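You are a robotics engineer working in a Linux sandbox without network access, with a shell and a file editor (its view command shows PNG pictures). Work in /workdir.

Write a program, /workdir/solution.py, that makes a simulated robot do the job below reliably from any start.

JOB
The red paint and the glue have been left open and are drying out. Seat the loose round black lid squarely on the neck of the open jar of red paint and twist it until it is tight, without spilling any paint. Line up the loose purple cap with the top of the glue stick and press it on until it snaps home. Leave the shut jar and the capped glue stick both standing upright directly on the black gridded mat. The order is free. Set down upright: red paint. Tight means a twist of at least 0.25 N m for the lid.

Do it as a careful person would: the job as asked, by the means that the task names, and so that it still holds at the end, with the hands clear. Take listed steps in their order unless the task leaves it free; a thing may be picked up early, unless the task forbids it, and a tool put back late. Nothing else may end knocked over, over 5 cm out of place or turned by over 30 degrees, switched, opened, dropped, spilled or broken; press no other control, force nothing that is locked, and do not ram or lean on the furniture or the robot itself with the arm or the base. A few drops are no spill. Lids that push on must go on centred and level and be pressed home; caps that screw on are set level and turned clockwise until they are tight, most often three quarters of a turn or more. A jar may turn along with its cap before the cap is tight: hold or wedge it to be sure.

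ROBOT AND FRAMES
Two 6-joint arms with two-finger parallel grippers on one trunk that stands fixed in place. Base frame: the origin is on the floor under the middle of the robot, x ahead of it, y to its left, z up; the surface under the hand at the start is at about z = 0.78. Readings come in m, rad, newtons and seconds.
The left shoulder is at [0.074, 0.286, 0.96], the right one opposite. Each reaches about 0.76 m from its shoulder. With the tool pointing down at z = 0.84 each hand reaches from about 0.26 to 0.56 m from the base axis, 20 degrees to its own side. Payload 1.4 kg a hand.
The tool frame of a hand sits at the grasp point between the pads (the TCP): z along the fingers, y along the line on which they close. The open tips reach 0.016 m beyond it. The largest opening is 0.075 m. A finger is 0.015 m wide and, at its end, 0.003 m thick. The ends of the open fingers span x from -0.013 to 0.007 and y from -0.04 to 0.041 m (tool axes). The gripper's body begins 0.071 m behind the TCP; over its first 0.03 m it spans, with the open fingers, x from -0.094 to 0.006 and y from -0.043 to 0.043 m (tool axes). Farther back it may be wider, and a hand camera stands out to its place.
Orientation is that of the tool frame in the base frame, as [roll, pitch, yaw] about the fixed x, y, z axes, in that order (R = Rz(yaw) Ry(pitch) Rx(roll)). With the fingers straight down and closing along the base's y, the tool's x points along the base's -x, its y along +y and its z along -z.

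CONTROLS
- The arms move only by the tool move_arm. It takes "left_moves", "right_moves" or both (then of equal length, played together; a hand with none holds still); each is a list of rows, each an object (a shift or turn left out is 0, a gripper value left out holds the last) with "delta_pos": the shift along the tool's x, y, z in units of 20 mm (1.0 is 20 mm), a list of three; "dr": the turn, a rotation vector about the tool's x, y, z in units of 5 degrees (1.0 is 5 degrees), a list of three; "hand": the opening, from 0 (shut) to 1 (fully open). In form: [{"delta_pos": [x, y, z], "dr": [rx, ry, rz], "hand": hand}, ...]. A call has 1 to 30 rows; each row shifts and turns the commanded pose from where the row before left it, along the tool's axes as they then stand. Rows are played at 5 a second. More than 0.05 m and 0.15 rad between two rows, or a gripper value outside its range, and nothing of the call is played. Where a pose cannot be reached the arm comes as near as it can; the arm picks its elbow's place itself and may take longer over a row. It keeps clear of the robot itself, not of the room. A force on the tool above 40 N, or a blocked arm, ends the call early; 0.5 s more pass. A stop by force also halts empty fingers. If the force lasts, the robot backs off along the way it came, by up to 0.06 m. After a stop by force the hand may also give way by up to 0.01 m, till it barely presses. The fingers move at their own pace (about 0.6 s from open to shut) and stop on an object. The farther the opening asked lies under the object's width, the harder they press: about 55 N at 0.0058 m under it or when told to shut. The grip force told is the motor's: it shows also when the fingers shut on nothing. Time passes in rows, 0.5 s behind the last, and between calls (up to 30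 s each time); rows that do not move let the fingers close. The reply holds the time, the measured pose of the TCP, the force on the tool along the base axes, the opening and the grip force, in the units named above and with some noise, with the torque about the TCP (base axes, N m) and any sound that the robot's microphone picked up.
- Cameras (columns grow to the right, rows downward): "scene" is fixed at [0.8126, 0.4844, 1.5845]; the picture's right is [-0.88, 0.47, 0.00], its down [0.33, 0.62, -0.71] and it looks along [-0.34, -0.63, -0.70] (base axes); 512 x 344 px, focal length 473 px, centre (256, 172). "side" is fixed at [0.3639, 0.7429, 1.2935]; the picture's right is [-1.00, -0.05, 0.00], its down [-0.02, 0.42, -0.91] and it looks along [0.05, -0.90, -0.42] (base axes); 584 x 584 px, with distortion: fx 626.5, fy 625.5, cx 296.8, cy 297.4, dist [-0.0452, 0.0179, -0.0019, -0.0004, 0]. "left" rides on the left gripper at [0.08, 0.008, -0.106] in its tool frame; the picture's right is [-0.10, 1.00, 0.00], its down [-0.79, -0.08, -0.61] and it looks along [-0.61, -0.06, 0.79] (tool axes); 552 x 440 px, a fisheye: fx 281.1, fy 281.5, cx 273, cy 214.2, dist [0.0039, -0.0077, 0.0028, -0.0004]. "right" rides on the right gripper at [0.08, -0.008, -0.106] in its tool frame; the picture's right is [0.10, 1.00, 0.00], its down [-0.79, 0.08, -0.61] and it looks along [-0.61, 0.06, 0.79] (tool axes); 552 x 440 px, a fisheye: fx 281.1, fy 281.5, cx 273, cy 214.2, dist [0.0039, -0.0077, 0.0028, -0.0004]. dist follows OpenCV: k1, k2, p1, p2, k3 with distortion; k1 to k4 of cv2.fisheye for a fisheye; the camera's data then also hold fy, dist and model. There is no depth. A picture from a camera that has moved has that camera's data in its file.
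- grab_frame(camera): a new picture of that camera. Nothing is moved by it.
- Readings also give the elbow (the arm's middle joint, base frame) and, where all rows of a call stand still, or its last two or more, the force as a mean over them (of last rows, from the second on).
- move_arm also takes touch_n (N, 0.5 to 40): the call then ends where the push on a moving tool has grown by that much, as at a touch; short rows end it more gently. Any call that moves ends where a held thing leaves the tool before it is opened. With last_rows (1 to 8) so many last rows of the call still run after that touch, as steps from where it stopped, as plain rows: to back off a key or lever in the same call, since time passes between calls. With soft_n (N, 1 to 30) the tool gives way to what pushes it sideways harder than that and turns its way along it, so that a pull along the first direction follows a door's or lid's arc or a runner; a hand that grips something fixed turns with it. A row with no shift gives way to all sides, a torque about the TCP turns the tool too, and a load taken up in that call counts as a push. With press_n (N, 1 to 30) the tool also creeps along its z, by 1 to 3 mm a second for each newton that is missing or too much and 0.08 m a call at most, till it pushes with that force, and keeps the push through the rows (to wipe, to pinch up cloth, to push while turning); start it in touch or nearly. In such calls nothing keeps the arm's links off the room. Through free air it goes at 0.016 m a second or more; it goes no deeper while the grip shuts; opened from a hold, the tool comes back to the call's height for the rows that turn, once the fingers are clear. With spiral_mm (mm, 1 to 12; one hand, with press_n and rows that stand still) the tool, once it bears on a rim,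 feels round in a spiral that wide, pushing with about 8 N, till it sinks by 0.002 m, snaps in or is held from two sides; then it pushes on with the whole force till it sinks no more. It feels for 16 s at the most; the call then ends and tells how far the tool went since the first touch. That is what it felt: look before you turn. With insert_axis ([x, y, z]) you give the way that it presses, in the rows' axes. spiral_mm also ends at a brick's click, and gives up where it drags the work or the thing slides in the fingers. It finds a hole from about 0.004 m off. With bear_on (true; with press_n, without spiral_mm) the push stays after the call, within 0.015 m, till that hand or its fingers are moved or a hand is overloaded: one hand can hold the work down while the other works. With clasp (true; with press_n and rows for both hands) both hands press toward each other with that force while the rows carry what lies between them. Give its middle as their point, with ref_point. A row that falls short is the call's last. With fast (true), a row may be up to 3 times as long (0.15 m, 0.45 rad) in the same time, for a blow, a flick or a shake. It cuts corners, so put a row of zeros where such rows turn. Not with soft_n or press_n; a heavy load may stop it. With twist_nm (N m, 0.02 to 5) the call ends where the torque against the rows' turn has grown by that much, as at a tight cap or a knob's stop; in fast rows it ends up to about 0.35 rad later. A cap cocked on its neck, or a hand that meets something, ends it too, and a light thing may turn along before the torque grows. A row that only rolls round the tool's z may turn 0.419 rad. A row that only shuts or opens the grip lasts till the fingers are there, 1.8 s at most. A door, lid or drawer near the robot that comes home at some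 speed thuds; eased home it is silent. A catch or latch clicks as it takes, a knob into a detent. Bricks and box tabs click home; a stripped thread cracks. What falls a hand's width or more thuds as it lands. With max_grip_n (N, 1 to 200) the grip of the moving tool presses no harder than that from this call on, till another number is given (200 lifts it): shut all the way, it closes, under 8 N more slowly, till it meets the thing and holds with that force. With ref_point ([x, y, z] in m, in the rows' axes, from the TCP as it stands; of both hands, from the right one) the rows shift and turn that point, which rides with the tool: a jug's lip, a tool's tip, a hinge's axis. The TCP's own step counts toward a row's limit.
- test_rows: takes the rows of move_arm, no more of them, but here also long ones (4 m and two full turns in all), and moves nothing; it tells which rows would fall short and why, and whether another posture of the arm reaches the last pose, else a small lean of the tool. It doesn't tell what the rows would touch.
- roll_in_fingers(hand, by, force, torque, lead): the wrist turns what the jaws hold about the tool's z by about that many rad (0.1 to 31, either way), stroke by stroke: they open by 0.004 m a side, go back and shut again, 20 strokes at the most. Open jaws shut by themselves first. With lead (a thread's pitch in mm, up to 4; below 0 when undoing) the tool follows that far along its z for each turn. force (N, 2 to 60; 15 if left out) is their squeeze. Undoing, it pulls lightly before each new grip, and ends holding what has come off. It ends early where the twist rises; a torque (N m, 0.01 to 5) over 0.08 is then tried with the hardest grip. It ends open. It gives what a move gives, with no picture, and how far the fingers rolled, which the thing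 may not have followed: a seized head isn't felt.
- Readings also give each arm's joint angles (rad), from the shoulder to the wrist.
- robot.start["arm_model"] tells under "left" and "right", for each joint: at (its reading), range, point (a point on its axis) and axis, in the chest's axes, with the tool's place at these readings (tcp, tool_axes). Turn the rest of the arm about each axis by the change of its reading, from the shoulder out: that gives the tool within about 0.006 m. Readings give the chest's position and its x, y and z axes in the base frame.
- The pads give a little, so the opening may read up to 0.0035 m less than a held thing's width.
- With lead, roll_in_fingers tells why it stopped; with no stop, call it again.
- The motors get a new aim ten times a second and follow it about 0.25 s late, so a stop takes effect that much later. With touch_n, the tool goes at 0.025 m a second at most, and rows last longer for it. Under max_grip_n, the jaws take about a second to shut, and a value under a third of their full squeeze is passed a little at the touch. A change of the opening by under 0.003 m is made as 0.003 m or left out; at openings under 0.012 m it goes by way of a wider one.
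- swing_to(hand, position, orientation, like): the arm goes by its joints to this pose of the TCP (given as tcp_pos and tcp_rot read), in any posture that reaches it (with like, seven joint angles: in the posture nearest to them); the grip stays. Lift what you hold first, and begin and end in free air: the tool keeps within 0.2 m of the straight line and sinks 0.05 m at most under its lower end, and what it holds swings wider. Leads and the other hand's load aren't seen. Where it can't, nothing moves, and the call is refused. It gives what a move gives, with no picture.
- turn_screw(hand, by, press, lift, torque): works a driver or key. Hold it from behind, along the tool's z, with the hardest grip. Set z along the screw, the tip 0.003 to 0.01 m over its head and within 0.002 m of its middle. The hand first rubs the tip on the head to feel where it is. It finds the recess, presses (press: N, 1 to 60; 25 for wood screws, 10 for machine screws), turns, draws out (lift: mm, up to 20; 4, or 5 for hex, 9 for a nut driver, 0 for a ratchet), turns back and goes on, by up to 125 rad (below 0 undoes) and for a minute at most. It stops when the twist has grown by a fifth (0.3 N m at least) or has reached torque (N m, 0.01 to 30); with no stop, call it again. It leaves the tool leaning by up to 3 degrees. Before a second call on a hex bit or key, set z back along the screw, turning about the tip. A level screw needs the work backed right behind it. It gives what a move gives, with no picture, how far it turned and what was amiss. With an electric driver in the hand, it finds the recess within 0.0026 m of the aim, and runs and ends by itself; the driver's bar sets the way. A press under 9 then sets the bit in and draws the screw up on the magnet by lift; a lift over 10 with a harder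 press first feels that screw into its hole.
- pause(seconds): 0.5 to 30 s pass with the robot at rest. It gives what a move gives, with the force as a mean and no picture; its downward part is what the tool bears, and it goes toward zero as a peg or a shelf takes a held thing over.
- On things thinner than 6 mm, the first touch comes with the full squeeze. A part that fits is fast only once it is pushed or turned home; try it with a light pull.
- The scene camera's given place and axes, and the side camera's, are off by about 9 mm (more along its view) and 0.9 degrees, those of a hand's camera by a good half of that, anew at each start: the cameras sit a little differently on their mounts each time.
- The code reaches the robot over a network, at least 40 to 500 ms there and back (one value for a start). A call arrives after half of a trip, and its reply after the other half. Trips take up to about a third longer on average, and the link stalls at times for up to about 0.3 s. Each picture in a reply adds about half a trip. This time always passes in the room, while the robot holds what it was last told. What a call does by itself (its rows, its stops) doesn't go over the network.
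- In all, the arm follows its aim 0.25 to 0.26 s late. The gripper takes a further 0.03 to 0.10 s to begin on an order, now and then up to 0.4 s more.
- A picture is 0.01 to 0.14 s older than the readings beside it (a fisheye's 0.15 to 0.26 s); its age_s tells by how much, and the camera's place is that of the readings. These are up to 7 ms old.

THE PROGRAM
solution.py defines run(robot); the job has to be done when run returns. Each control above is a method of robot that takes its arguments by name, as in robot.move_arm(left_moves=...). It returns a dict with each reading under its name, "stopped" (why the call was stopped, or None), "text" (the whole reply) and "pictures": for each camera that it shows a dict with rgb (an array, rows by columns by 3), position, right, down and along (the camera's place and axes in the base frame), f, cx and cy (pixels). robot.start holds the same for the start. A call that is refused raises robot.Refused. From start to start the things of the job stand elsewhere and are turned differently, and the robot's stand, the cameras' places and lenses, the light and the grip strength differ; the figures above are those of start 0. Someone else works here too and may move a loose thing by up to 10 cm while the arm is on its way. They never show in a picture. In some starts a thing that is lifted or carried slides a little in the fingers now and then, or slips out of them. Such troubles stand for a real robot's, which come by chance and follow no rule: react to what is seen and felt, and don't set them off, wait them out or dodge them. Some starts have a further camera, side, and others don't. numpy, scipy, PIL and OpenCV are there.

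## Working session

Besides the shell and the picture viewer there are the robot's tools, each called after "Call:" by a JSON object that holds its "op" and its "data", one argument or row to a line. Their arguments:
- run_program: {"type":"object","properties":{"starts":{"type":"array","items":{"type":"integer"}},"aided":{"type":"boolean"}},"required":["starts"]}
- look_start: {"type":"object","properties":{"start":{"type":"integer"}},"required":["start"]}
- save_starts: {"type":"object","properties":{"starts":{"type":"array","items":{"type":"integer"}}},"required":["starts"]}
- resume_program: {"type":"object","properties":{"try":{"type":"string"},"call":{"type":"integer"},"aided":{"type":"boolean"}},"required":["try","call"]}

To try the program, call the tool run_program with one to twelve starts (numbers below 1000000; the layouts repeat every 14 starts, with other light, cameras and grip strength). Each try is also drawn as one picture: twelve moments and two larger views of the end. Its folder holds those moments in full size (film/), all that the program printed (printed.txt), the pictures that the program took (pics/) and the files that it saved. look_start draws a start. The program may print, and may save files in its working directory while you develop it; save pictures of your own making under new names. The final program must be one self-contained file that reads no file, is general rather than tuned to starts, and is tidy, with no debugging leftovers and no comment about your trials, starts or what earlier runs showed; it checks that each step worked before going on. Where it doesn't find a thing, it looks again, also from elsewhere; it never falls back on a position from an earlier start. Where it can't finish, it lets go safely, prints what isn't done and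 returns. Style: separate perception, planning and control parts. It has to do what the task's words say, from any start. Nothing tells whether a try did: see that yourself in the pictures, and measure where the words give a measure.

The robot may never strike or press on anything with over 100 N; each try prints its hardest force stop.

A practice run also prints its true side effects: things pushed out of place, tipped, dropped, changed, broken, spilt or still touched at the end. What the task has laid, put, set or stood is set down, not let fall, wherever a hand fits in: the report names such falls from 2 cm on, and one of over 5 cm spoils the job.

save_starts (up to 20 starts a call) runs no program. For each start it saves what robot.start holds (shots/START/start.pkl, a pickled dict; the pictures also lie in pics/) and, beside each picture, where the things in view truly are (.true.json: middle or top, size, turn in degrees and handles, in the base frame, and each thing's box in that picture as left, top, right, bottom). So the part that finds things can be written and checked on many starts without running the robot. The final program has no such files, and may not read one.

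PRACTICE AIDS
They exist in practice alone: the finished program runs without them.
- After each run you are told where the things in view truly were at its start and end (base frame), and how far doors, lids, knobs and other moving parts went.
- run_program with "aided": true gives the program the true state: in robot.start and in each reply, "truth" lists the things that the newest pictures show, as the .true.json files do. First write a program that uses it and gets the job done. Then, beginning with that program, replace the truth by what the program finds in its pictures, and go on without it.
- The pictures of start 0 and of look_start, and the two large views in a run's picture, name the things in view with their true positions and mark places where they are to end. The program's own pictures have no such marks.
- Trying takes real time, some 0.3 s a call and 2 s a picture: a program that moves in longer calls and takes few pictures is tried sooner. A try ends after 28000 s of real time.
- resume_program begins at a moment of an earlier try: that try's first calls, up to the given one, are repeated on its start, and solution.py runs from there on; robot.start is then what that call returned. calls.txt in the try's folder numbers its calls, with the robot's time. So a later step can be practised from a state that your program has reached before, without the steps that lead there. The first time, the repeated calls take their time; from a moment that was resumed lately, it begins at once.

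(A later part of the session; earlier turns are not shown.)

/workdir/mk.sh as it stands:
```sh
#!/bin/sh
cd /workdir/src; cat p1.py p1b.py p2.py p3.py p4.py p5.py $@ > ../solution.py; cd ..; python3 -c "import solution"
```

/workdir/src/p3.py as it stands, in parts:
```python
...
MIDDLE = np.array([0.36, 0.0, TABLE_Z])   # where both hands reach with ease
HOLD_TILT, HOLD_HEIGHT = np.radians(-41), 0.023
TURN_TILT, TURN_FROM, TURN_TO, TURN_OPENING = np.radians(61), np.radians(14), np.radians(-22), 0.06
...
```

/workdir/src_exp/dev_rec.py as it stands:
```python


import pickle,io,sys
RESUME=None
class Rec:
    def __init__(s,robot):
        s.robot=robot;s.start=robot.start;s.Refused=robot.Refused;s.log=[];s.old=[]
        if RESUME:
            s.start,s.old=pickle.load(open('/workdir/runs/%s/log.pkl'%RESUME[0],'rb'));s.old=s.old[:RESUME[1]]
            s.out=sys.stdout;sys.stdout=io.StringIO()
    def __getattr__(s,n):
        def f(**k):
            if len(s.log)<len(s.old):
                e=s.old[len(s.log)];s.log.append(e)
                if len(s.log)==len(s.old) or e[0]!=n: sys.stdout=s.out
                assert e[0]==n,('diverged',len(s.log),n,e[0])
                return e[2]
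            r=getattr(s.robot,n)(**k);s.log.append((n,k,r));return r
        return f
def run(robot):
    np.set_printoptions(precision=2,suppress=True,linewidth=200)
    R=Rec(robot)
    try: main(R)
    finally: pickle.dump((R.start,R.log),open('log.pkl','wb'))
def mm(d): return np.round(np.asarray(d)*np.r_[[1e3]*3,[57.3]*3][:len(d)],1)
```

```bash
cd /workdir && cat src/dev_rec.py; ls runs | tail -20; ls dev
```

```text
import pickle,io,sys,time,traceback
RESUME=None
class Rec:
    def __init__(s,robot):
        s.robot=robot;s.start=robot.start;s.Refused=robot.Refused;s.log=[];s.old=[]
        if RESUME:
            s.start,s.old=pickle.load(open('/workdir/runs/%s/log.pkl'%RESUME[0],'rb'));s.old=s.old[:RESUME[1]]
    def __getattr__(s,n):
        def f(**k):
            if len(s.log)<len(s.old):
                e=s.old[len(s.log)];s.log.append(e)
                assert e[0]==n,('diverged',len(s.log),n,e[0])
                return e[2]
            r=getattr(s.robot,n)(**k);s.log.append((n,k,r))
            x=[l for l in r['text'].split('\n') if l and not l.startswith(('t:','left','right','chest'))]
            if n!='grab_frame' and (x or r.get('stopped')): print('   !!',len(s.log),n,r.get('stopped'),x)
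            return r
        return f
def mm(d): return ' '.join('%.1f'%v for v in np.asarray(d)*np.r_[[1e3]*3,[57.3]*3][:len(d)]).join('[]')
_R=[None];_C=[];_G=[None]
_TN={'paint jar':'brick red paint jar','glue stick':'glue stick','lid':'lid','cap':'glue stick cap'}
_H={'paint jar':.029,'glue stick':.0398,'lid':.0064,'cap':.0128}
def _short(v):
    if isinstance(v,Thing): return v.name
    if isinstance(v,Arm): return v.hand
    if isinstance(v,Picture): return ''
    if isinstance(v,float): return '%.3f'%v
    if isinstance(v,np.ndarray): return str(np.round(v[:3,3] if v.ndim==2 else v,3))
    if isinstance(v,list): return '<%d>'%len(v)
    if isinstance(v,tuple): return '('+' '.join(_short(x) for x in v[:6])+')'
    return str(v)
def _wrap(cls,name,after=False):
    f=getattr(cls,name)
    def g(s,*a,**k):
        if not after: print('>',len(_R[0].log),name,*map(_short,a))
        t=time.process_time();r=f(s,*a,**k)
        if after: print('  =',len(_R[0].log),name,_short(r),'%.1fs'%(time.process_time()-t))
        return r
    setattr(cls,name,g)
for _n in 'calibrate find reach take release move lower_onto cap_glue seat_lid run_down tighten set_down bring clear_hands put_back make_space inspect stand_up'.split():
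    if hasattr(Job,_n): _wrap(Job,_n)
_wrap(Planner,'transfer',True);_wrap(Job,'twist',True);_wrap(Scene,'top_shows',True);_wrap(Job,'press_cap',True)
_fp,_ag=fit_pose,agreement
def confirm(picture,shape,guess,others,*a,_c=confirm):
    global fit_pose,agreement
    v=[]
    def fit_pose(*a,**k): r=_fp(*a,**k);v.extend(r[1:3]);return r
    def agreement(*a,**k): r=_ag(*a,**k);v.extend(r);return r
    T=_c(picture,shape,guess,others,*a);fit_pose,agreement=_fp,_ag
    _C.append((shape,T is not None,v[-4:],guess,T));return T
def pose_from_grid(picture,mat,doubt,_f=pose_from_grid):
    r=_f(picture,mat,doubt);d=None if r is None else difference(r[0],picture.T)
    _G[0]='nolock' if r is None else 'lock %.1f/%.1f'%(1e3*np.linalg.norm(d[:3]),57.3*np.linalg.norm(d[3:]));return r
_S=['']
def slipped_to(*a,_f=slipped_to):
    global fit_pose
    v=[]
    def fit_pose(*a,**k): r=_fp(*a,**k);v.append(r);return r
    T=_f(*a);fit_pose=_fp;_S[0]='%d>%d%s'%(v[0][1],v[-1][1],'' if T is None else ' SLIP %s'%mm(difference(T,a[2])));return T
def _look(s,arm,_f=Job.look):
    del _C[:];t0=time.process_time();shown=_f(s,arm);R=_R[0]
    th={t['name']:t for t in R.log[-1][2].get('truth',[])};m=[t for t in R.start.get('truth',[]) if t['name']=='glass craft mat'];o=[]
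    for t in s.scene.things:
        c=[c for c in _C if c[0] is t.shape and c[2][3]>.1]
        if not c and not t.lost and not t.held: continue
        x=t.name.split()[-1]+('*' if t.held else '')+('?' if t.lost else '')
        for k in c[:1]+[k for k in c[1:] if k[1]]: x+=' %s%d/%.0f/%.0f/%.0f'%('+' if k[1] else '-',k[2][0],k[2][1]*100,k[2][2]*100,k[2][3]*100)
        if t.held: x+=' '+_S[0]
        if (t in shown or t.held) and m and _TN[t.name] in th:
            tr=th[_TN[t.name]];e=apply(inv(s.scene.mat),t.point(_H[t.name]))-(np.array(tr['centre'])-np.r_[m[0].get('centre',m[0].get('top'))[:2],MAT_Z])
            x+=' e%s'%mm(e)+(' t%.0f/%s'%(np.degrees(np.arccos(t.pose[2,2])),tr.get('tilt')) if t.pose[2,2]<.9995 or tr.get('tilt') else '')
        o.append(x)
    print('  look',len(R.log),arm.hand[0],_G[0],'|',' | '.join(o))
    return shown
Job.look=_look
def _bear(s,force,*a,_f=Arm.bear):
    _f(s,force,*a);print('  bear',len(_R[0].log),force,'z %.1f'%((s.load_pose[2,3]-TABLE_Z)*1e3),s.read('ft_force'),'gap %.1f'%(s.gap*1e3))
Arm.bear=_bear
def _settle(s,T,tol,_f=Arm.settle):
    n=len(_R[0].log);b=mm(difference(T,s.tool)[:3]);r=_f(s,T,tol);print('  settle',len(_R[0].log)-n,b,'->',mm(difference(T,s.tool)));return r
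Arm.settle=_settle
def _fm(s,_f=Arm.find_mount):
    b=s.calibration.mount;_f(s);print('  mount',s.hand,s.mount_known,mm(difference(s.calibration.mount,b)))
Arm.find_mount=_fm
def run(robot,_f=run):
    np.set_printoptions(precision=2,suppress=True,linewidth=200)
    fake=type(robot).__name__=='Fake';real=sys.stdout
    if not fake: sys.stdout=open('dev.txt','w')
    R=_R[0]=Rec(robot)
    try: _f(R)
    except Exception: print(traceback.format_exc()[-1500:]);print('CRASH',traceback.format_exc()[-300:],file=real)
    finally:
        print('END',len(R.log))
        if not fake:
            pickle.dump((R.start,R.log),open('log.pkl','wb'));sys.stdout.close();sys.stdout=real
            for l in open('dev.txt'):
                if l.startswith(('Setback','Not','Done')): print(l.strip()[:160])
011_start1
012_start1
013_start1
014_start1
015_start1
016_start1
017_start1
017_start4
018_start10
018_start5
018_start6
018_start7
018_start8
018_start9
019_start10
019_start11
019_start12
019_start13
019_start4
019_start7
a1.py
a10.py
a11.py
a12.py
a2.py
a3.py
a4.py
a5.py
a6.py
a7.py
a8.py
a9.py
addcmd.py
base.py
e2.py
e3.py
e4.py
g1.py
g2.py
gt.py
gt2.py
gt_003_start0.pkl
gt_003_start3.pkl
gt_004_start2.pkl
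joints.py
m2.py
model.py
mont.py
ov.py
per.py
replay.py
t_cal.py
t_conf.py
t_contrast.py
t_find.py
t_plan.py
truecam.py
v1.py
```

```bash
cd /workdir && sed -i 's/HOLD_TILT, HOLD_HEIGHT = np.radians(-41)/HOLD_TILT, HOLD_HEIGHT = np.radians(-40)/' src/p3.py && ./mk.sh dev_rec.py && cat dev/replay.py dev/m2.py
```

```text
import pickle,sys,importlib.util,numpy as np
class Done(BaseException): pass
class Fake:
    class Refused(Exception): pass
    def __init__(s,run,stop=None):
        s.start,s.all=pickle.load(open(run+'/log.pkl','rb'));s.log=[];s.stop=stop
    def __getattr__(s,n):
        def f(**k):
            if len(s.log)>=min(len(s.all),s.stop or 1e9): raise Done()
            e=s.all[len(s.log)]
            if e[0]!=n: print('DIVERGED at',len(s.log),n,e[0]);raise Done()
            s.log.append(e);return e[2]
        return f
def load(path):
    sp=importlib.util.spec_from_file_location('S',path);m=importlib.util.module_from_spec(sp);sp.loader.exec_module(m);return m
import sys,pickle,glob,cv2,numpy as np
ims=[]
for a in sys.argv[1:]:
    run,ns=a.split(':');st,log=pickle.load(open(f'/workdir/runs/{run}/log.pkl','rb'))
    for n in ns.split(','):
        e=log[int(n)-1];p=list(e[2]['pictures'].values())[0];im=cv2.resize(p['rgb'][...,::-1],(480,383));cv2.putText(im,run+' '+n,(5,15),0,.5,(0,255,0),1);ims.append(im)
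n=3;ims+=[ims[0]*0]*(-len(ims)%n)
cv2.imwrite('/workdir/pics/z.png',np.vstack([np.hstack(ims[i:i+n]) for i in range(0,len(ims),n)]))
```

Call:
{"op": "run_program", "data": {
  "starts": [5,7],
  "aided": true
}}

```text
start 5: the program ran to its end; ended at 392 s after 233 calls; force stops 0; side effects: none; picture: runs/020_start5/film.png
truly, at the start (base frame, m): brick red paint jar middle [0.426, 0.023, 0.809], turned -143.0 degrees; glass craft mat top [0.695, -0.1, 0.786], turned -90.0 degrees; glue stick middle [0.364, -0.158, 0.82], turned -145.0 degrees; glue stick cap middle [0.43, -0.25, 0.793], turned -90.0 degrees; brown crayon twist knob middle [0.547, -0.244, 0.794], turned to 1260.0 degrees (shut 0.0, open 1260.0); brown crayon middle [0.579, -0.204, 0.794], turned -129.0 degrees; blank grey board middle [0.565, 0.38, 0.781], turned -93.0 degrees; lid middle [0.43, 0.1, 0.786], turned -90.0 degrees; paste spreader middle [0.575, 0.5, 0.784], turned -12.0 degrees; brown crayon stick middle [0.613, -0.162, 0.794], slid to 0.028 (shut 0.0, open 0.028); glazed brick panel middle [0.575, 0.23, 0.782], turned -85.0 degrees; blank grey board middle [0.655, 0.385, 0.781], turned -86.0 degrees; wet paste panel middle [0.57, -0.425, 0.782], turned -96.0 degrees
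truly, at the end (base frame, m): brick red paint jar middle [0.581, 0.087, 0.815], turned 176.0 degrees; glass craft mat top [0.695, -0.1, 0.786], turned -90.0 degrees; glue stick middle [0.569, -0.29, 0.826], turned -167.0 degrees; glue stick cap middle [0.569, -0.29, 0.862], turned -95.0 degrees; blank grey board middle [0.565, 0.38, 0.781], turned -93.0 degrees; wet paste panel middle [0.57, -0.425, 0.782], turned -96.0 degrees; paste spreader middle [0.575, 0.5, 0.784], turned -12.0 degrees; brown crayon twist knob middle [0.547, -0.244, 0.794], turned to 1260.0 degrees (shut 0.0, open 1260.0); glazed brick panel middle [0.575, 0.23, 0.782], turned -85.0 degrees; brown crayon middle [0.579, -0.204, 0.794], turned -129.0 degrees; blank grey board middle [0.655, 0.385, 0.781], turned -86.0 degrees; brown crayon cap middle [0.68, -0.29, 0.806], turned -90.0 degrees; heat tool switch middle [0.645, -0.641, 0.84], slid to -0.0 (shut 0.0, open 0.014); heat tool middle [0.649, -0.624, 0.807], turned -102.0 degrees; brown crayon stick middle [0.613, -0.162, 0.794], slid to 0.028 (shut 0.0, open 0.028); backing board middle [0.67, 0.245, 0.781], turned -94.0 degrees
truly, parts that move: brown crayon twist knob turns from 0 (shut) to 1260 (open) degrees: 1260 at the start, 1260 to 1260 on the way, 1260 at the end; brown crayon stick slides from 0 (shut) to 28 (open) mm: 28 at the start, 28 to 28 on the way, 28 at the end; heat tool switch slides from 0 (shut) to 14 (open) mm: -0 at the start, -0 to -0 on the way, -0 at the end; white crayon twist knob turns from 0 (shut) to 1260 (open) degrees: 630 at the start, 630 to 630 on the way, 630 at the end; black crayon twist knob turns from 0 (shut) to 1260 (open) degrees: 630 at the start, 630 to 630 on the way, 630 at the end
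Done: jar and glue stick are shut and stand on the mat.

start 7: the program ran to its end; ended at 552 s after 252 calls; force stops 0; side effects: none; picture: runs/020_start7/film.png
truly, at the start (base frame, m): brick red paint jar middle [0.329, -0.081, 0.809], turned 20.0 degrees; glass craft mat top [0.645, -0.1, 0.786], turned -90.0 degrees; glue stick middle [0.406, -0.114, 0.82], turned 60.0 degrees; glue stick cap middle [0.38, -0.25, 0.793], turned -90.0 degrees; lid middle [0.38, 0.1, 0.786], turned -90.0 degrees; brown crayon twist knob middle [0.497, -0.244, 0.794], turned to 1260.0 degrees (shut 0.0, open 1260.0); brown crayon middle [0.529, -0.204, 0.794], turned -129.0 degrees; brown crayon stick middle [0.563, -0.162, 0.794], slid to 0.028 (shut 0.0, open 0.028); glazed brick panel middle [0.525, 0.23, 0.782], turned -85.0 degrees; wet paste panel middle [0.52, -0.425, 0.782], turned -96.0 degrees; brown crayon cap middle [0.63, -0.29, 0.806], turned -90.0 degrees; glass craft mat middle [0.645, -0.1, 0.783], turned -90.0 degrees; ruined brick wall panel middle [0.663, -0.145, 0.79], turned -104.0 degrees
truly, at the end (base frame, m): brick red paint jar middle [0.533, 0.086, 0.815], turned 0.0 degrees; glass craft mat top [0.645, -0.1, 0.786], turned -90.0 degrees; glue stick middle [0.519, -0.113, 0.826], turned 69.0 degrees; wet paste panel middle [0.52, -0.425, 0.782], turned -96.0 degrees; blank grey board middle [0.515, 0.38, 0.781], turned -93.0 degrees; paste spreader middle [0.525, 0.5, 0.784], turned -12.0 degrees; brown crayon twist knob middle [0.497, -0.244, 0.794], turned to 1260.0 degrees (shut 0.0, open 1260.0); blank grey board middle [0.605, 0.385, 0.781], turned -86.0 degrees; glazed brick panel middle [0.525, 0.23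, 0.782], turned -85.0 degrees; brown crayon middle [0.529, -0.204, 0.794], turned -129.0 degrees; heat tool switch middle [0.595, -0.641, 0.84], slid to -0.0 (shut 0.0, open 0.014); brown crayon cap middle [0.63, -0.29, 0.806], turned -90.0 degrees; heat tool middle [0.599, -0.624, 0.807], turned -102.0 degrees; glue stick cap middle [0.519, -0.113, 0.862], turned -61.0 degrees; press crank middle [0.715, 0.557, 0.92], turned to 0.0 degrees (shut -10.0, open 739.0); backing board middle [0.62, 0.245, 0.781], turned -94.0 degrees
truly, parts that move: brown crayon twist knob turns from 0 (shut) to 1260 (open) degrees: 1260 at the start, 1260 to 1260 on the way, 1260 at the end; brown crayon stick slides from 0 (shut) to 28 (open) mm: 28 at the start, 28 to 28 on the way, 28 at the end; heat tool switch slides from 0 (shut) to 14 (open) mm: -0 at the start, -0 to -0 on the way, -0 at the end; white crayon twist knob turns from 0 (shut) to 1260 (open) degrees: 630 at the start, 630 to 630 on the way, 630 at the end; press crank turns from -10 (shut) to 739 (open) degrees: 0 at the start, 0 to 0 on the way, 0 at the end; black crayon twist knob turns from 0 (shut) to 1260 (open) degrees: 630 at the start, 630 to 630 on the way, 630 at the end
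Done: jar and glue stick are shut and stand on the mat.
```

```bash
cd /workdir; cut -c1-220 runs/020_start5/dev.txt
```

```text
  mount left True [2.3 -1.8 -14.6 -0.1 -0.1 0.3]
  mount right True [-1.9 3.1 -3.7 0.3 -0.0 -0.6]
> 4 calibrate
  look 7 l lock 21.7/0.7 | jar? | stick? | lid? -19/40/72/100 | cap?
  look 9 l lock 1.0/0.4 | jar? | stick? | lid? -20/41/72/100 | cap?
  look 11 l lock 0.4/0.3 | jar +121/69/75/100 e[0.8 0.4 -1.3] | stick? -8/11/65/100 | lid? -19/25/90/100 | cap +22/69/52/100 e[0.5 -1.0 -0.7]
  look 13 l lock 1.6/0.1 | jar +73/50/75/100 e[-0.2 0.3 0.6] | stick +37/51/55/97 e[1.0 0.2 -0.4] | lid +63/100/98/100 e[0.7 -0.2 0.4]
  look 17 r lock 26.8/5.0 | 
  look 19 r lock 2.1/0.6 | 
  look 21 r lock 2.5/0.2 | jar +71/59/82/100 e[-0.1 0.4 -0.9] | stick +86/80/88/100 e[-0.5 0.6 0.2] | cap +56/95/91/100 e[-0.3 0.1 0.4]
  look 23 r lock 2.4/0.3 | jar +62/53/80/100 e[-0.9 0.1 0.4] | stick +82/90/86/100 e[-0.2 0.6 -0.1] | lid +37/100/93/71 e[-0.3 1.2 0.2] | cap +46/100/86/100 e[0.1 0.1 -0.8]
> 23 cap_glue
> 23 find glue stick cap
  = 23 transfer (right 0.140 0.103 [ 0.38 -0.17  0.84] 0.389) 0.0s
> 23 reach right cap 0.017 0.103 0.140 0.045
  look 25 r lock 1.5/0.2 | jar +65/58/84/95 e[0.1 0.6 -1.0] | stick +137/86/93/100 e[-0.3 0.3 0.5] | cap +53/75/92/100 e[0.1 0.1 -0.7]
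  look 27 r lock 1.2/0.1 | jar +36/71/90/35 e[0.9 1.6 -0.5] | stick +155/87/95/89 e[-0.2 0.7 0.0] | cap +61/68/93/100 e[0.1 0.3 -0.9]
  settle 2 [0.1 -0.3 -4.3] -> [0.5 0.2 -0.2 -0.1 -0.2 -0.0]
> 29 take right cap
  look 33 r lock 0.7/0.1 | jar +51/70/90/60 e[1.3 2.9 -1.2] | stick +166/86/93/100 e[-0.1 0.6 0.4] | cap* 41>41 e[0.3 0.4 -1.1] t1/1
> 33 bring right [ 0.38 -0.17  0.88] 0.389
> 34 lower_onto right glue stick 0.389
  look 35 r lock 1.4/0.2 | jar +66/51/82/100 e[0.4 1.3 -1.1] | stick +91/87/86/85 e[-0.2 0.8 0.2] | lid +35/97/92/81 e[0.1 1.1 0.3] | cap* 41>41 e[0.0 0.6 -0.0]
  settle 0 [0.4 -0.1 0.4] -> [0.4 -0.1 0.4 0.0 -0.0 0.2]
  look 37 r lock 1.2/0.1 | jar +70/53/80/100 e[0.1 0.8 -0.8] | stick +96/83/88/77 e[-0.5 0.8 0.7] | lid +35/100/94/80 e[0.3 1.2 0.2] | cap* 37>36 e[0.3 0.6 -0.6]
  settle 3 [-0.4 -0.0 -0.6] -> [0.4 0.0 0.3 -0.0 -0.1 -0.1]
  look 43 r lock 0.6/0.1 | jar +74/53/81/100 e[0.2 0.9 -1.0] | stick +82/82/91/64 e[-0.3 0.6 0.3] | lid +34/100/94/79 e[0.1 1.3 0.1] | cap* 24>23 e[0.5 0.9 -0.4]
  bear 44 8 z 63.7 [-0.5 -1.4  2.3] gap 22.1
   !! 45 move_arm None ['heard: snap']
  bear 45 13 z 60.7 [-1.  -0.5 10.1] gap 22.1
  bear 46 16 z -2.1 [-1.1 -0.4 16.4] gap 22.1
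  bear 47 0 z 0.2 [-2.2 -0.7  0.7] gap 22.1
  = 47 press_cap True 0.0s
> 47 release right
  look 50 r lock 0.6/0.1 | jar +64/59/82/98 e[-0.0 1.2 -1.0] | stick +99/87/92/100 e[0.2 0.3 0.3] | lid +39/100/94/84 e[-0.0 1.1 0.6]
> 50 find glue stick
> 50 move glue stick <8>
  = 50 transfer (right 0.349 0.389 [ 0.59 -0.3   0.79] 0.000) 0.0s
> 50 reach right glue stick 0.048 0.389 0.349 0.045
  look 52 r lock 1.8/0.1 | jar +78/60/80/100 e[0.1 1.3 -0.9] | stick +129/86/93/100 e[-0.1 0.1 0.2] | lid +36/100/91/85 e[-0.1 1.7 0.4]
  look 54 r lock 0.8/0.1 | jar +68/59/83/93 e[0.7 1.9 -0.9] | stick +149/79/87/100 e[-0.2 0.5 0.2] | lid +35/100/88/78 e[-0.0 1.4 0.3]
  settle 1 [0.2 0.6 -3.1] -> [-0.1 0.4 -1.6 0.1 -0.1 0.1]
> 55 take right glue stick
  look 59 r lock 1.1/0.1 | jar +89/59/82/100 e[0.3 1.6 -0.9] | stick* 90>88 e[-0.4 0.4 0.6] t1/1 | lid +36/97/90/81 e[-0.4 1.9 0.3]
> 59 bring right [ 0.59 -0.3   0.8 ] 0.000
> 61 set_down right [ 0.59 -0.3   0.79] 0.000
  look 62 r lock 0.6/0.2 | stick* 87>86 e[0.6 0.1 -0.1] t0/1
> 64 release right
  look 67 r lock 1.1/0.1 | stick +126/83/95/100 e[-0.3 -0.1 1.7]
> 67 seat_lid
> 67 find paint jar lid
  = 67 transfer (left 0.454 -1.276 [0.45 0.01 0.83] -0.636) 0.1s
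> 68 reach left lid 0.011 -1.276 0.454 0.067
  look 70 l lock 2.3/0.3 | jar +105/58/62/100 e[0.8 -1.1 -1.9] | stick -8/36/57/26 | lid +88/83/98/100 e[0.9 -0.1 0.2]
  look 72 l lock 1.0/0.2 | jar +86/58/61/94 e[2.2 -5.5 -2.9] | lid +92/72/99/100 e[1.0 0.1 0.4]
  settle 8 [0.6 0.8 -4.3] -> [0.2 0.1 1.9 -0.3 -0.1 -0.0]
> 80 take left lid
  look 84 l lock 0.4/0.1 | jar +63/68/64/52 e[-0.1 3.8 -0.3] | lid* 50>50 e[0.7 -0.4 0.0] t1/1
> 84 bring left [0.45 0.02 0.85] -0.636
> 85 lower_onto left paint jar -0.636
  look 86 l lock 0.5/0.2 | jar +141/72/66/84 e[0.6 0.2 -1.1] | lid* 48>48 e[0.1 0.7 -0.6]
  settle 1 [-0.4 0.8 -2.0] -> [-0.1 0.4 -1.0 0.2 0.0 0.0]
  look 89 l lock 0.5/0.0 | jar +140/73/69/77 e[0.7 0.1 -1.0] | lid* 46>43 e[0.4 0.2 -0.0]
  settle 8 [-0.1 0.6 -0.9] -> [1.4 -1.1 2.3 -0.3 -0.3 -0.1]
  look 100 l lock 2.1/0.4 | jar +136/74/73/67 e[1.4 0.3 -1.6] | lid* 58>60 e[1.6 -0.5 2.3] t1/1
  look 102 l lock 0.5/0.1 | jar +132/76/73/65 e[0.7 -0.3 -1.1] | lid* 61>62 e[0.5 0.5 -0.1]
  settle 8 [0.9 0.4 1.7] -> [-0.3 -0.6 0.7 -0.4 0.0 -0.0]
  look 113 l lock 0.4/0.1 | jar +114/69/71/61 e[1.2 0.2 -1.3] | lid* 52>51 e[1.0 0.6 -0.1]
  bear 114 8 z 50.0 [-2.   1.6  7.1] gap 44.2
  bear 115 0 z 51.0 [-1.5  0.   1.7] gap 44.2
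> 115 release left
  = 118 top_shows True 0.0s
> 118 run_down
> 118 find paint jar
  = 118 transfer (left 0.244 -0.636 [0.45 0.01 0.78] -0.636) 0.0s
> 118 reach left paint jar 0.058 0.027 0.244 0.067
  look 120 l lock 1.1/0.1 | jar +98/59/86/100 e[-0.7 1.1 3.4] | stick +57/83/88/100 e[1.0 -0.4 0.3]
  look 122 l lock 0.9/0.1 | jar +105/54/85/100 e[0.0 1.0 0.3] | stick +64/84/88/100 e[0.6 0.1 0.6]
  settle 8 [2.7 2.2 -7.5] -> [-0.1 0.0 1.5 -0.0 -0.4 -0.1]
> 130 take left paint jar
  bear 133 28.0 z -5.9 [-1.7  1.3 25.1] gap 44.2
  bear 135 0 z -0.9 [-0.4 -0.2  2.8] gap 44.2
> 135 release left
  look 138 l lock 0.8/0.1 | jar +120/59/86/100 e[-0.2 0.4 0.2] | stick +62/82/88/100 e[0.9 -0.6 0.3]
  settle 3 [1.0 2.8 -0.4] -> [0.6 0.3 -0.1 -0.2 -0.2 -0.3]
> 141 take left paint jar
  bear 144 28.0 z -6.0 [-1.3  2.3 24.8] gap 44.1
  bear 146 0 z -1.2 [ 3.  -2.3  4.8] gap 43.9
> 146 release left
  look 149 l lock 1.0/0.1 | jar +123/61/87/100 e[-1.0 1.0 0.4] | stick +61/80/88/100 e[1.5 -1.2 -0.0]
  settle 2 [1.0 1.9 0.1] -> [0.2 0.6 0.3 -0.0 0.2 0.0]
> 151 take left paint jar
  bear 154 28.0 z -5.8 [ 0.8  0.2 26.1] gap 43.9
  bear 156 0 z -1.0 [ 1.  -1.6  4.1] gap 43.9
> 156 release left
  look 159 l lock 0.6/0.0 | jar +133/66/87/100 e[-0.5 1.1 0.3] | stick +62/82/87/100 e[0.7 -0.2 0.4]
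  settle 1 [-0.1 1.1 0.8] -> [-0.7 0.6 1.1 -0.1 0.3 0.1]
> 160 take left paint jar
  bear 163 28.0 z -6.0 [-0.4  1.2 25.7] gap 44.1
  bear 165 0 z -0.8 [-2.7  3.4  1.6] gap 44.1
> 165 release left
  look 168 l lock 0.9/0.1 | jar +130/76/82/100 e[0.4 1.4 -0.0] | stick -13/76/65/17
> 168 tighten
> 168 find paint jar
> 168 reach left paint jar 0.023 1.222 -0.698 0.075
  look 171 l lock 1.3/0.1 | jar +98/77/93/100 e[0.4 1.3 -0.4] | stick -18/75/74/22
  look 173 l lock 1.5/0.3 | jar +105/88/95/100 e[0.2 1.2 -0.1]
  settle 4 [-2.2 -0.8 -3.1] -> [0.8 -0.1 0.7 0.1 -0.3 -0.3]
> 178 reach right paint jar 0.058 1.466 1.065 0.060
  look 181 r lock 1.5/0.1 | jar +129/45/92/100 e[-0.1 0.7 -1.1]
  look 183 r nolock | jar +103/29/93/100 e[-0.9 3.5 -1.0]
  settle 6 [-0.1 3.2 -3.1] -> [-0.8 -0.4 -0.7 0.0 0.1 0.0]
  = 198 twist 0.584 0.0s
  look 206 l lock 0.7/0.1 | jar +100/76/92/100 e[0.7 1.4 0.2] | stick -17/81/74/17
> 206 find paint jar
> 206 move paint jar <8>
  = 206 transfer (left 0.559 -0.655 [0.6  0.08 0.79] -0.387) 0.1s
> 206 reach left paint jar 0.058 -0.655 0.559 0.067
  look 209 l lock 0.3/0.2 | jar +142/77/83/100 e[0.8 0.9 -0.4]
  look 211 l lock 0.4/0.1 | jar +165/75/85/100 e[0.9 0.8 -0.5]
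  settle 5 [-0.6 0.9 -3.5] -> [-0.0 0.2 0.6 -0.1 -0.0 0.1]
> 216 take left paint jar
  look 220 l lock 0.5/0.1 | jar* 44>128 SLIP [1.3 -1.8 1.2 -0.8 -0.3 0.0] e[1.1 -0.1 -1.2] t0/1
> 220 bring left [0.6  0.08 0.8 ] -0.387
> 221 set_down left [0.6  0.08 0.79] -0.387
  look 222 l lock 0.5/0.1 | jar* 94>90 e[-0.3 -0.4 -0.8] t1/2 | stick +48/70/79/100 e[1.2 -2.2 -0.5]
> 224 release left
  look 227 l lock 0.7/0.1 | jar +85/45/87/100 e[-0.7 0.6 -0.1] | stick +49/72/79/100 e[0.7 -0.1 -0.1]
> 227 inspect
  look 229 l lock 0.6/0.1 | jar +69/46/86/100 e[-1.1 1.0 0.6] | stick +52/84/76/100 e[0.7 -1.2 0.2]
  look 232 r lock 1.3/0.2 | jar +71/77/88/100 e[0.7 2.6 -0.6] | stick +73/73/95/100 e[0.3 0.0 1.3]
Done: jar and glue stick are shut and stand on the mat.
END 233
```

View /workdir/runs/020_start7/film.png

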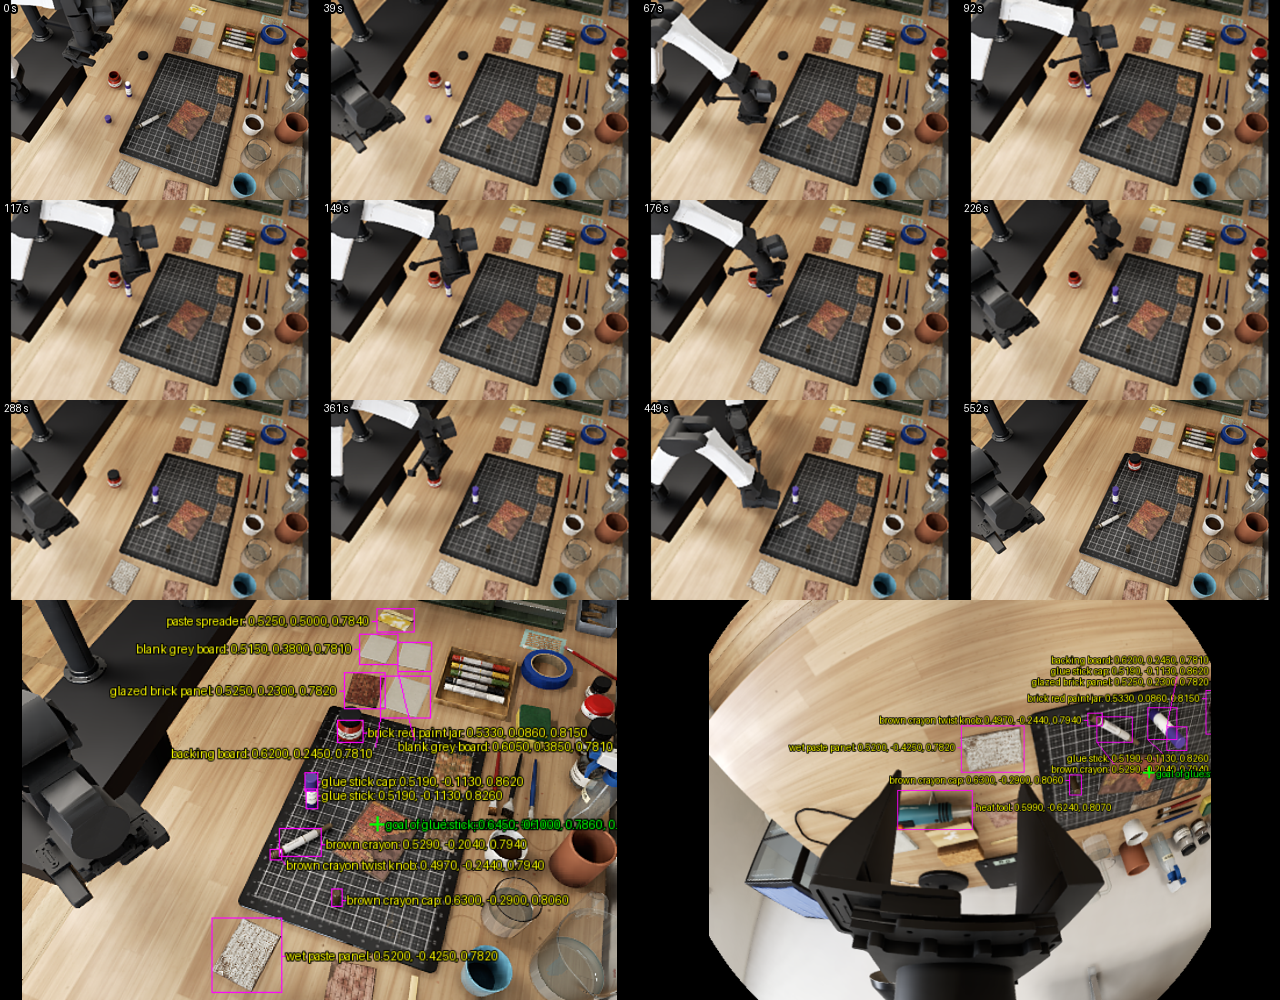

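```bash
cd /workdir && grep -v "^  look" runs/020_start7/dev.txt | cut -c1-150 | sed -n 1,200p
```

```text
  mount left True [8.8 -0.4 -6.3 -0.0 0.0 0.1]
  mount right True [11.1 -3.5 -10.9 -0.0 0.0 0.1]
> 4 calibrate
> 22 cap_glue
> 22 find glue stick cap
  = 22 transfer (right 0.140 0.191 [ 0.4  -0.1   0.84] 0.529) 0.0s
> 22 reach right cap 0.017 0.191 0.140 0.045
  settle 2 [-0.1 -1.4 -3.7] -> [0.3 0.3 -0.1 0.1 -0.0 0.1]
> 28 take right cap
> 32 bring right [ 0.4  -0.1   0.88] 0.529
> 33 lower_onto right glue stick 0.529
  settle 1 [-0.1 1.3 -0.3] -> [-0.2 0.3 0.2 -0.1 -0.1 0.1]
  settle 2 [0.7 1.2 2.1] -> [0.3 0.2 0.9 -0.0 -0.0 -0.0]
  bear 43 8 z 70.5 [-1.5  1.1  6.9] gap 22.2
  bear 44 0 z 71.1 [ 0.1 -0.4  0.3] gap 22.2
  = 44 press_cap False 0.0s
> 45 lower_onto right glue stick 0.529
  settle 0 [0.7 0.3 -0.2] -> [0.7 0.3 -0.2 -0.1 0.0 -0.0]
  settle 6 [-0.2 -0.3 -1.7] -> [-0.1 0.1 1.4 -0.0 -0.1 0.1]
  bear 58 8 z 70.3 [2.5 1.8 8.6] gap 22.2
  bear 59 13 z 69.9 [-0.4 -0.7 12. ] gap 22.2
  bear 60 0 z 71.0 [1.6 0.2 1. ] gap 22.2
  = 60 press_cap False 0.0s
> 61 lower_onto right glue stick 0.529
  settle 0 [0.8 0.2 -0.3] -> [0.8 0.2 -0.3 -0.1 0.0 0.0]
  settle 3 [-0.8 -0.6 -1.2] -> [0.3 0.1 0.6 0.0 -0.1 -0.0]
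  bear 71 8 z 70.4 [-0.1  0.   5.6] gap 22.2
  bear 72 13 z 69.4 [ 1.5  0.6 12.2] gap 22.2
   !! 73 move_arm None ['heard: snap']
  bear 73 18 z 60.1 [-1.4 -0.1 13.5] gap 22.2
  bear 74 20 z -2.5 [-0.9 -0.2 18.5] gap 22.2
  bear 75 0 z -0.6 [-1.7 -0.9 -0.2] gap 22.2
  = 75 press_cap True 0.0s
> 75 release right
> 78 find glue stick
> 78 move glue stick <8>
  = 78 transfer (right 0.349 0.268 [ 0.51 -0.1   0.79] 0.418) 0.1s
> 78 reach right glue stick 0.048 0.268 0.349 0.045
  settle 4 [2.7 0.2 -3.1] -> [0.5 -0.5 1.5 0.2 -0.1 -0.1]
> 86 take right glue stick
> 90 bring right [ 0.51 -0.1   0.8 ] 0.418
> 91 set_down right [ 0.51 -0.1   0.79] 0.418
> 94 release right
> 97 seat_lid
> 97 find paint jar lid
  = 97 transfer (left 0.244 -0.550 [ 0.32 -0.07  0.83] -0.963) 0.0s
> 99 reach left lid 0.011 -0.550 0.244 0.067
  settle 7 [-0.8 -1.4 -3.6] -> [0.2 0.7 1.6 -0.0 -0.0 0.1]
> 110 take left lid
> 114 bring left [ 0.32 -0.07  0.85] -0.963
> 115 lower_onto left paint jar -0.963
  settle 1 [-1.5 -1.0 -2.1] -> [-0.2 -0.5 -0.9 0.1 0.1 -0.1]
  settle 8 [-1.4 0.4 -2.9] -> [-0.1 0.7 0.1 0.2 -0.1 -0.0]
  bear 131 8 z 51.5 [-0.1 -0.4  6.7] gap 44.0
  bear 132 0 z 52.3 [ 0.7 -1.8  0. ] gap 44.0
> 132 release left
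  = 135 top_shows True 0.0s
> 135 run_down
> 135 find paint jar
  = 135 transfer (right 0.140 0.728 [ 0.32 -0.07  0.78] 0.727) 0.0s
> 137 reach right paint jar 0.058 1.390 0.140 0.067
  settle 0 [0.6 -0.1 -0.4] -> [0.6 -0.1 -0.4 0.2 0.2 -0.0]
> 141 take right paint jar
  bear 144 28.0 z 1.6 [ 1.   0.8 27.1] gap 44.4
  bear 146 0 z 3.9 [1.9 0.9 2. ] gap 44.4
> 146 release right
  settle 8 [2.8 3.9 2.4] -> [0.7 0.4 0.0 0.1 -0.1 -0.1]
> 157 take right paint jar
  bear 160 28.0 z 0.8 [ 1.5  1.4 26.6] gap 44.4
  bear 162 0 z 2.7 [0.2 0.6 2.1] gap 44.4
> 162 release right
  settle 3 [3.8 3.8 2.2] -> [0.0 -0.5 -1.6 -0.1 0.1 -0.2]
> 168 take right paint jar
  bear 171 28.0 z -0.7 [ 2.1  0.4 24.8] gap 44.4
  bear 173 0 z 1.7 [2.4 2.4 2. ] gap 44.4
> 173 release right
  settle 3 [2.9 4.0 1.4] -> [0.5 -0.0 -0.4 -0.2 -0.0 -0.3]
> 179 take right paint jar
  bear 182 28.0 z -1.9 [ 0.8  0.7 25.8] gap 44.4
  bear 184 0 z 0.5 [1.1 1.2 1.8] gap 44.4
> 184 release right
> 187 tighten
> 187 find paint jar
> 187 reach right paint jar 0.023 -1.047 -0.698 0.075
  settle 3 [0.5 3.3 -1.7] -> [0.2 -0.8 -0.5 -0.3 -0.2 0.2]
> 195 reach left paint jar 0.058 -0.803 1.065 0.060
  settle 8 [3.2 0.1 -3.4] -> [-1.7 1.2 -2.5 0.6 0.3 -0.1]
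  = 218 twist 0.651 0.0s
> 226 find paint jar
> 226 move paint jar <8>
  = 226 transfer (left 0.454 -0.963 [0.52 0.1  0.79] -0.410) 0.1s
> 227 reach left paint jar 0.058 -0.963 0.454 0.067
  settle 2 [0.8 -1.9 -4.8] -> [-0.2 1.0 -1.1 0.3 0.2 -0.1]
> 234 take left paint jar
> 238 bring left [0.52 0.1  0.8 ] -0.410
> 240 set_down left [0.52 0.1  0.79] -0.410
> 243 release left
> 246 inspect
Done: jar and glue stick are shut and stand on the mat.
END 252
```

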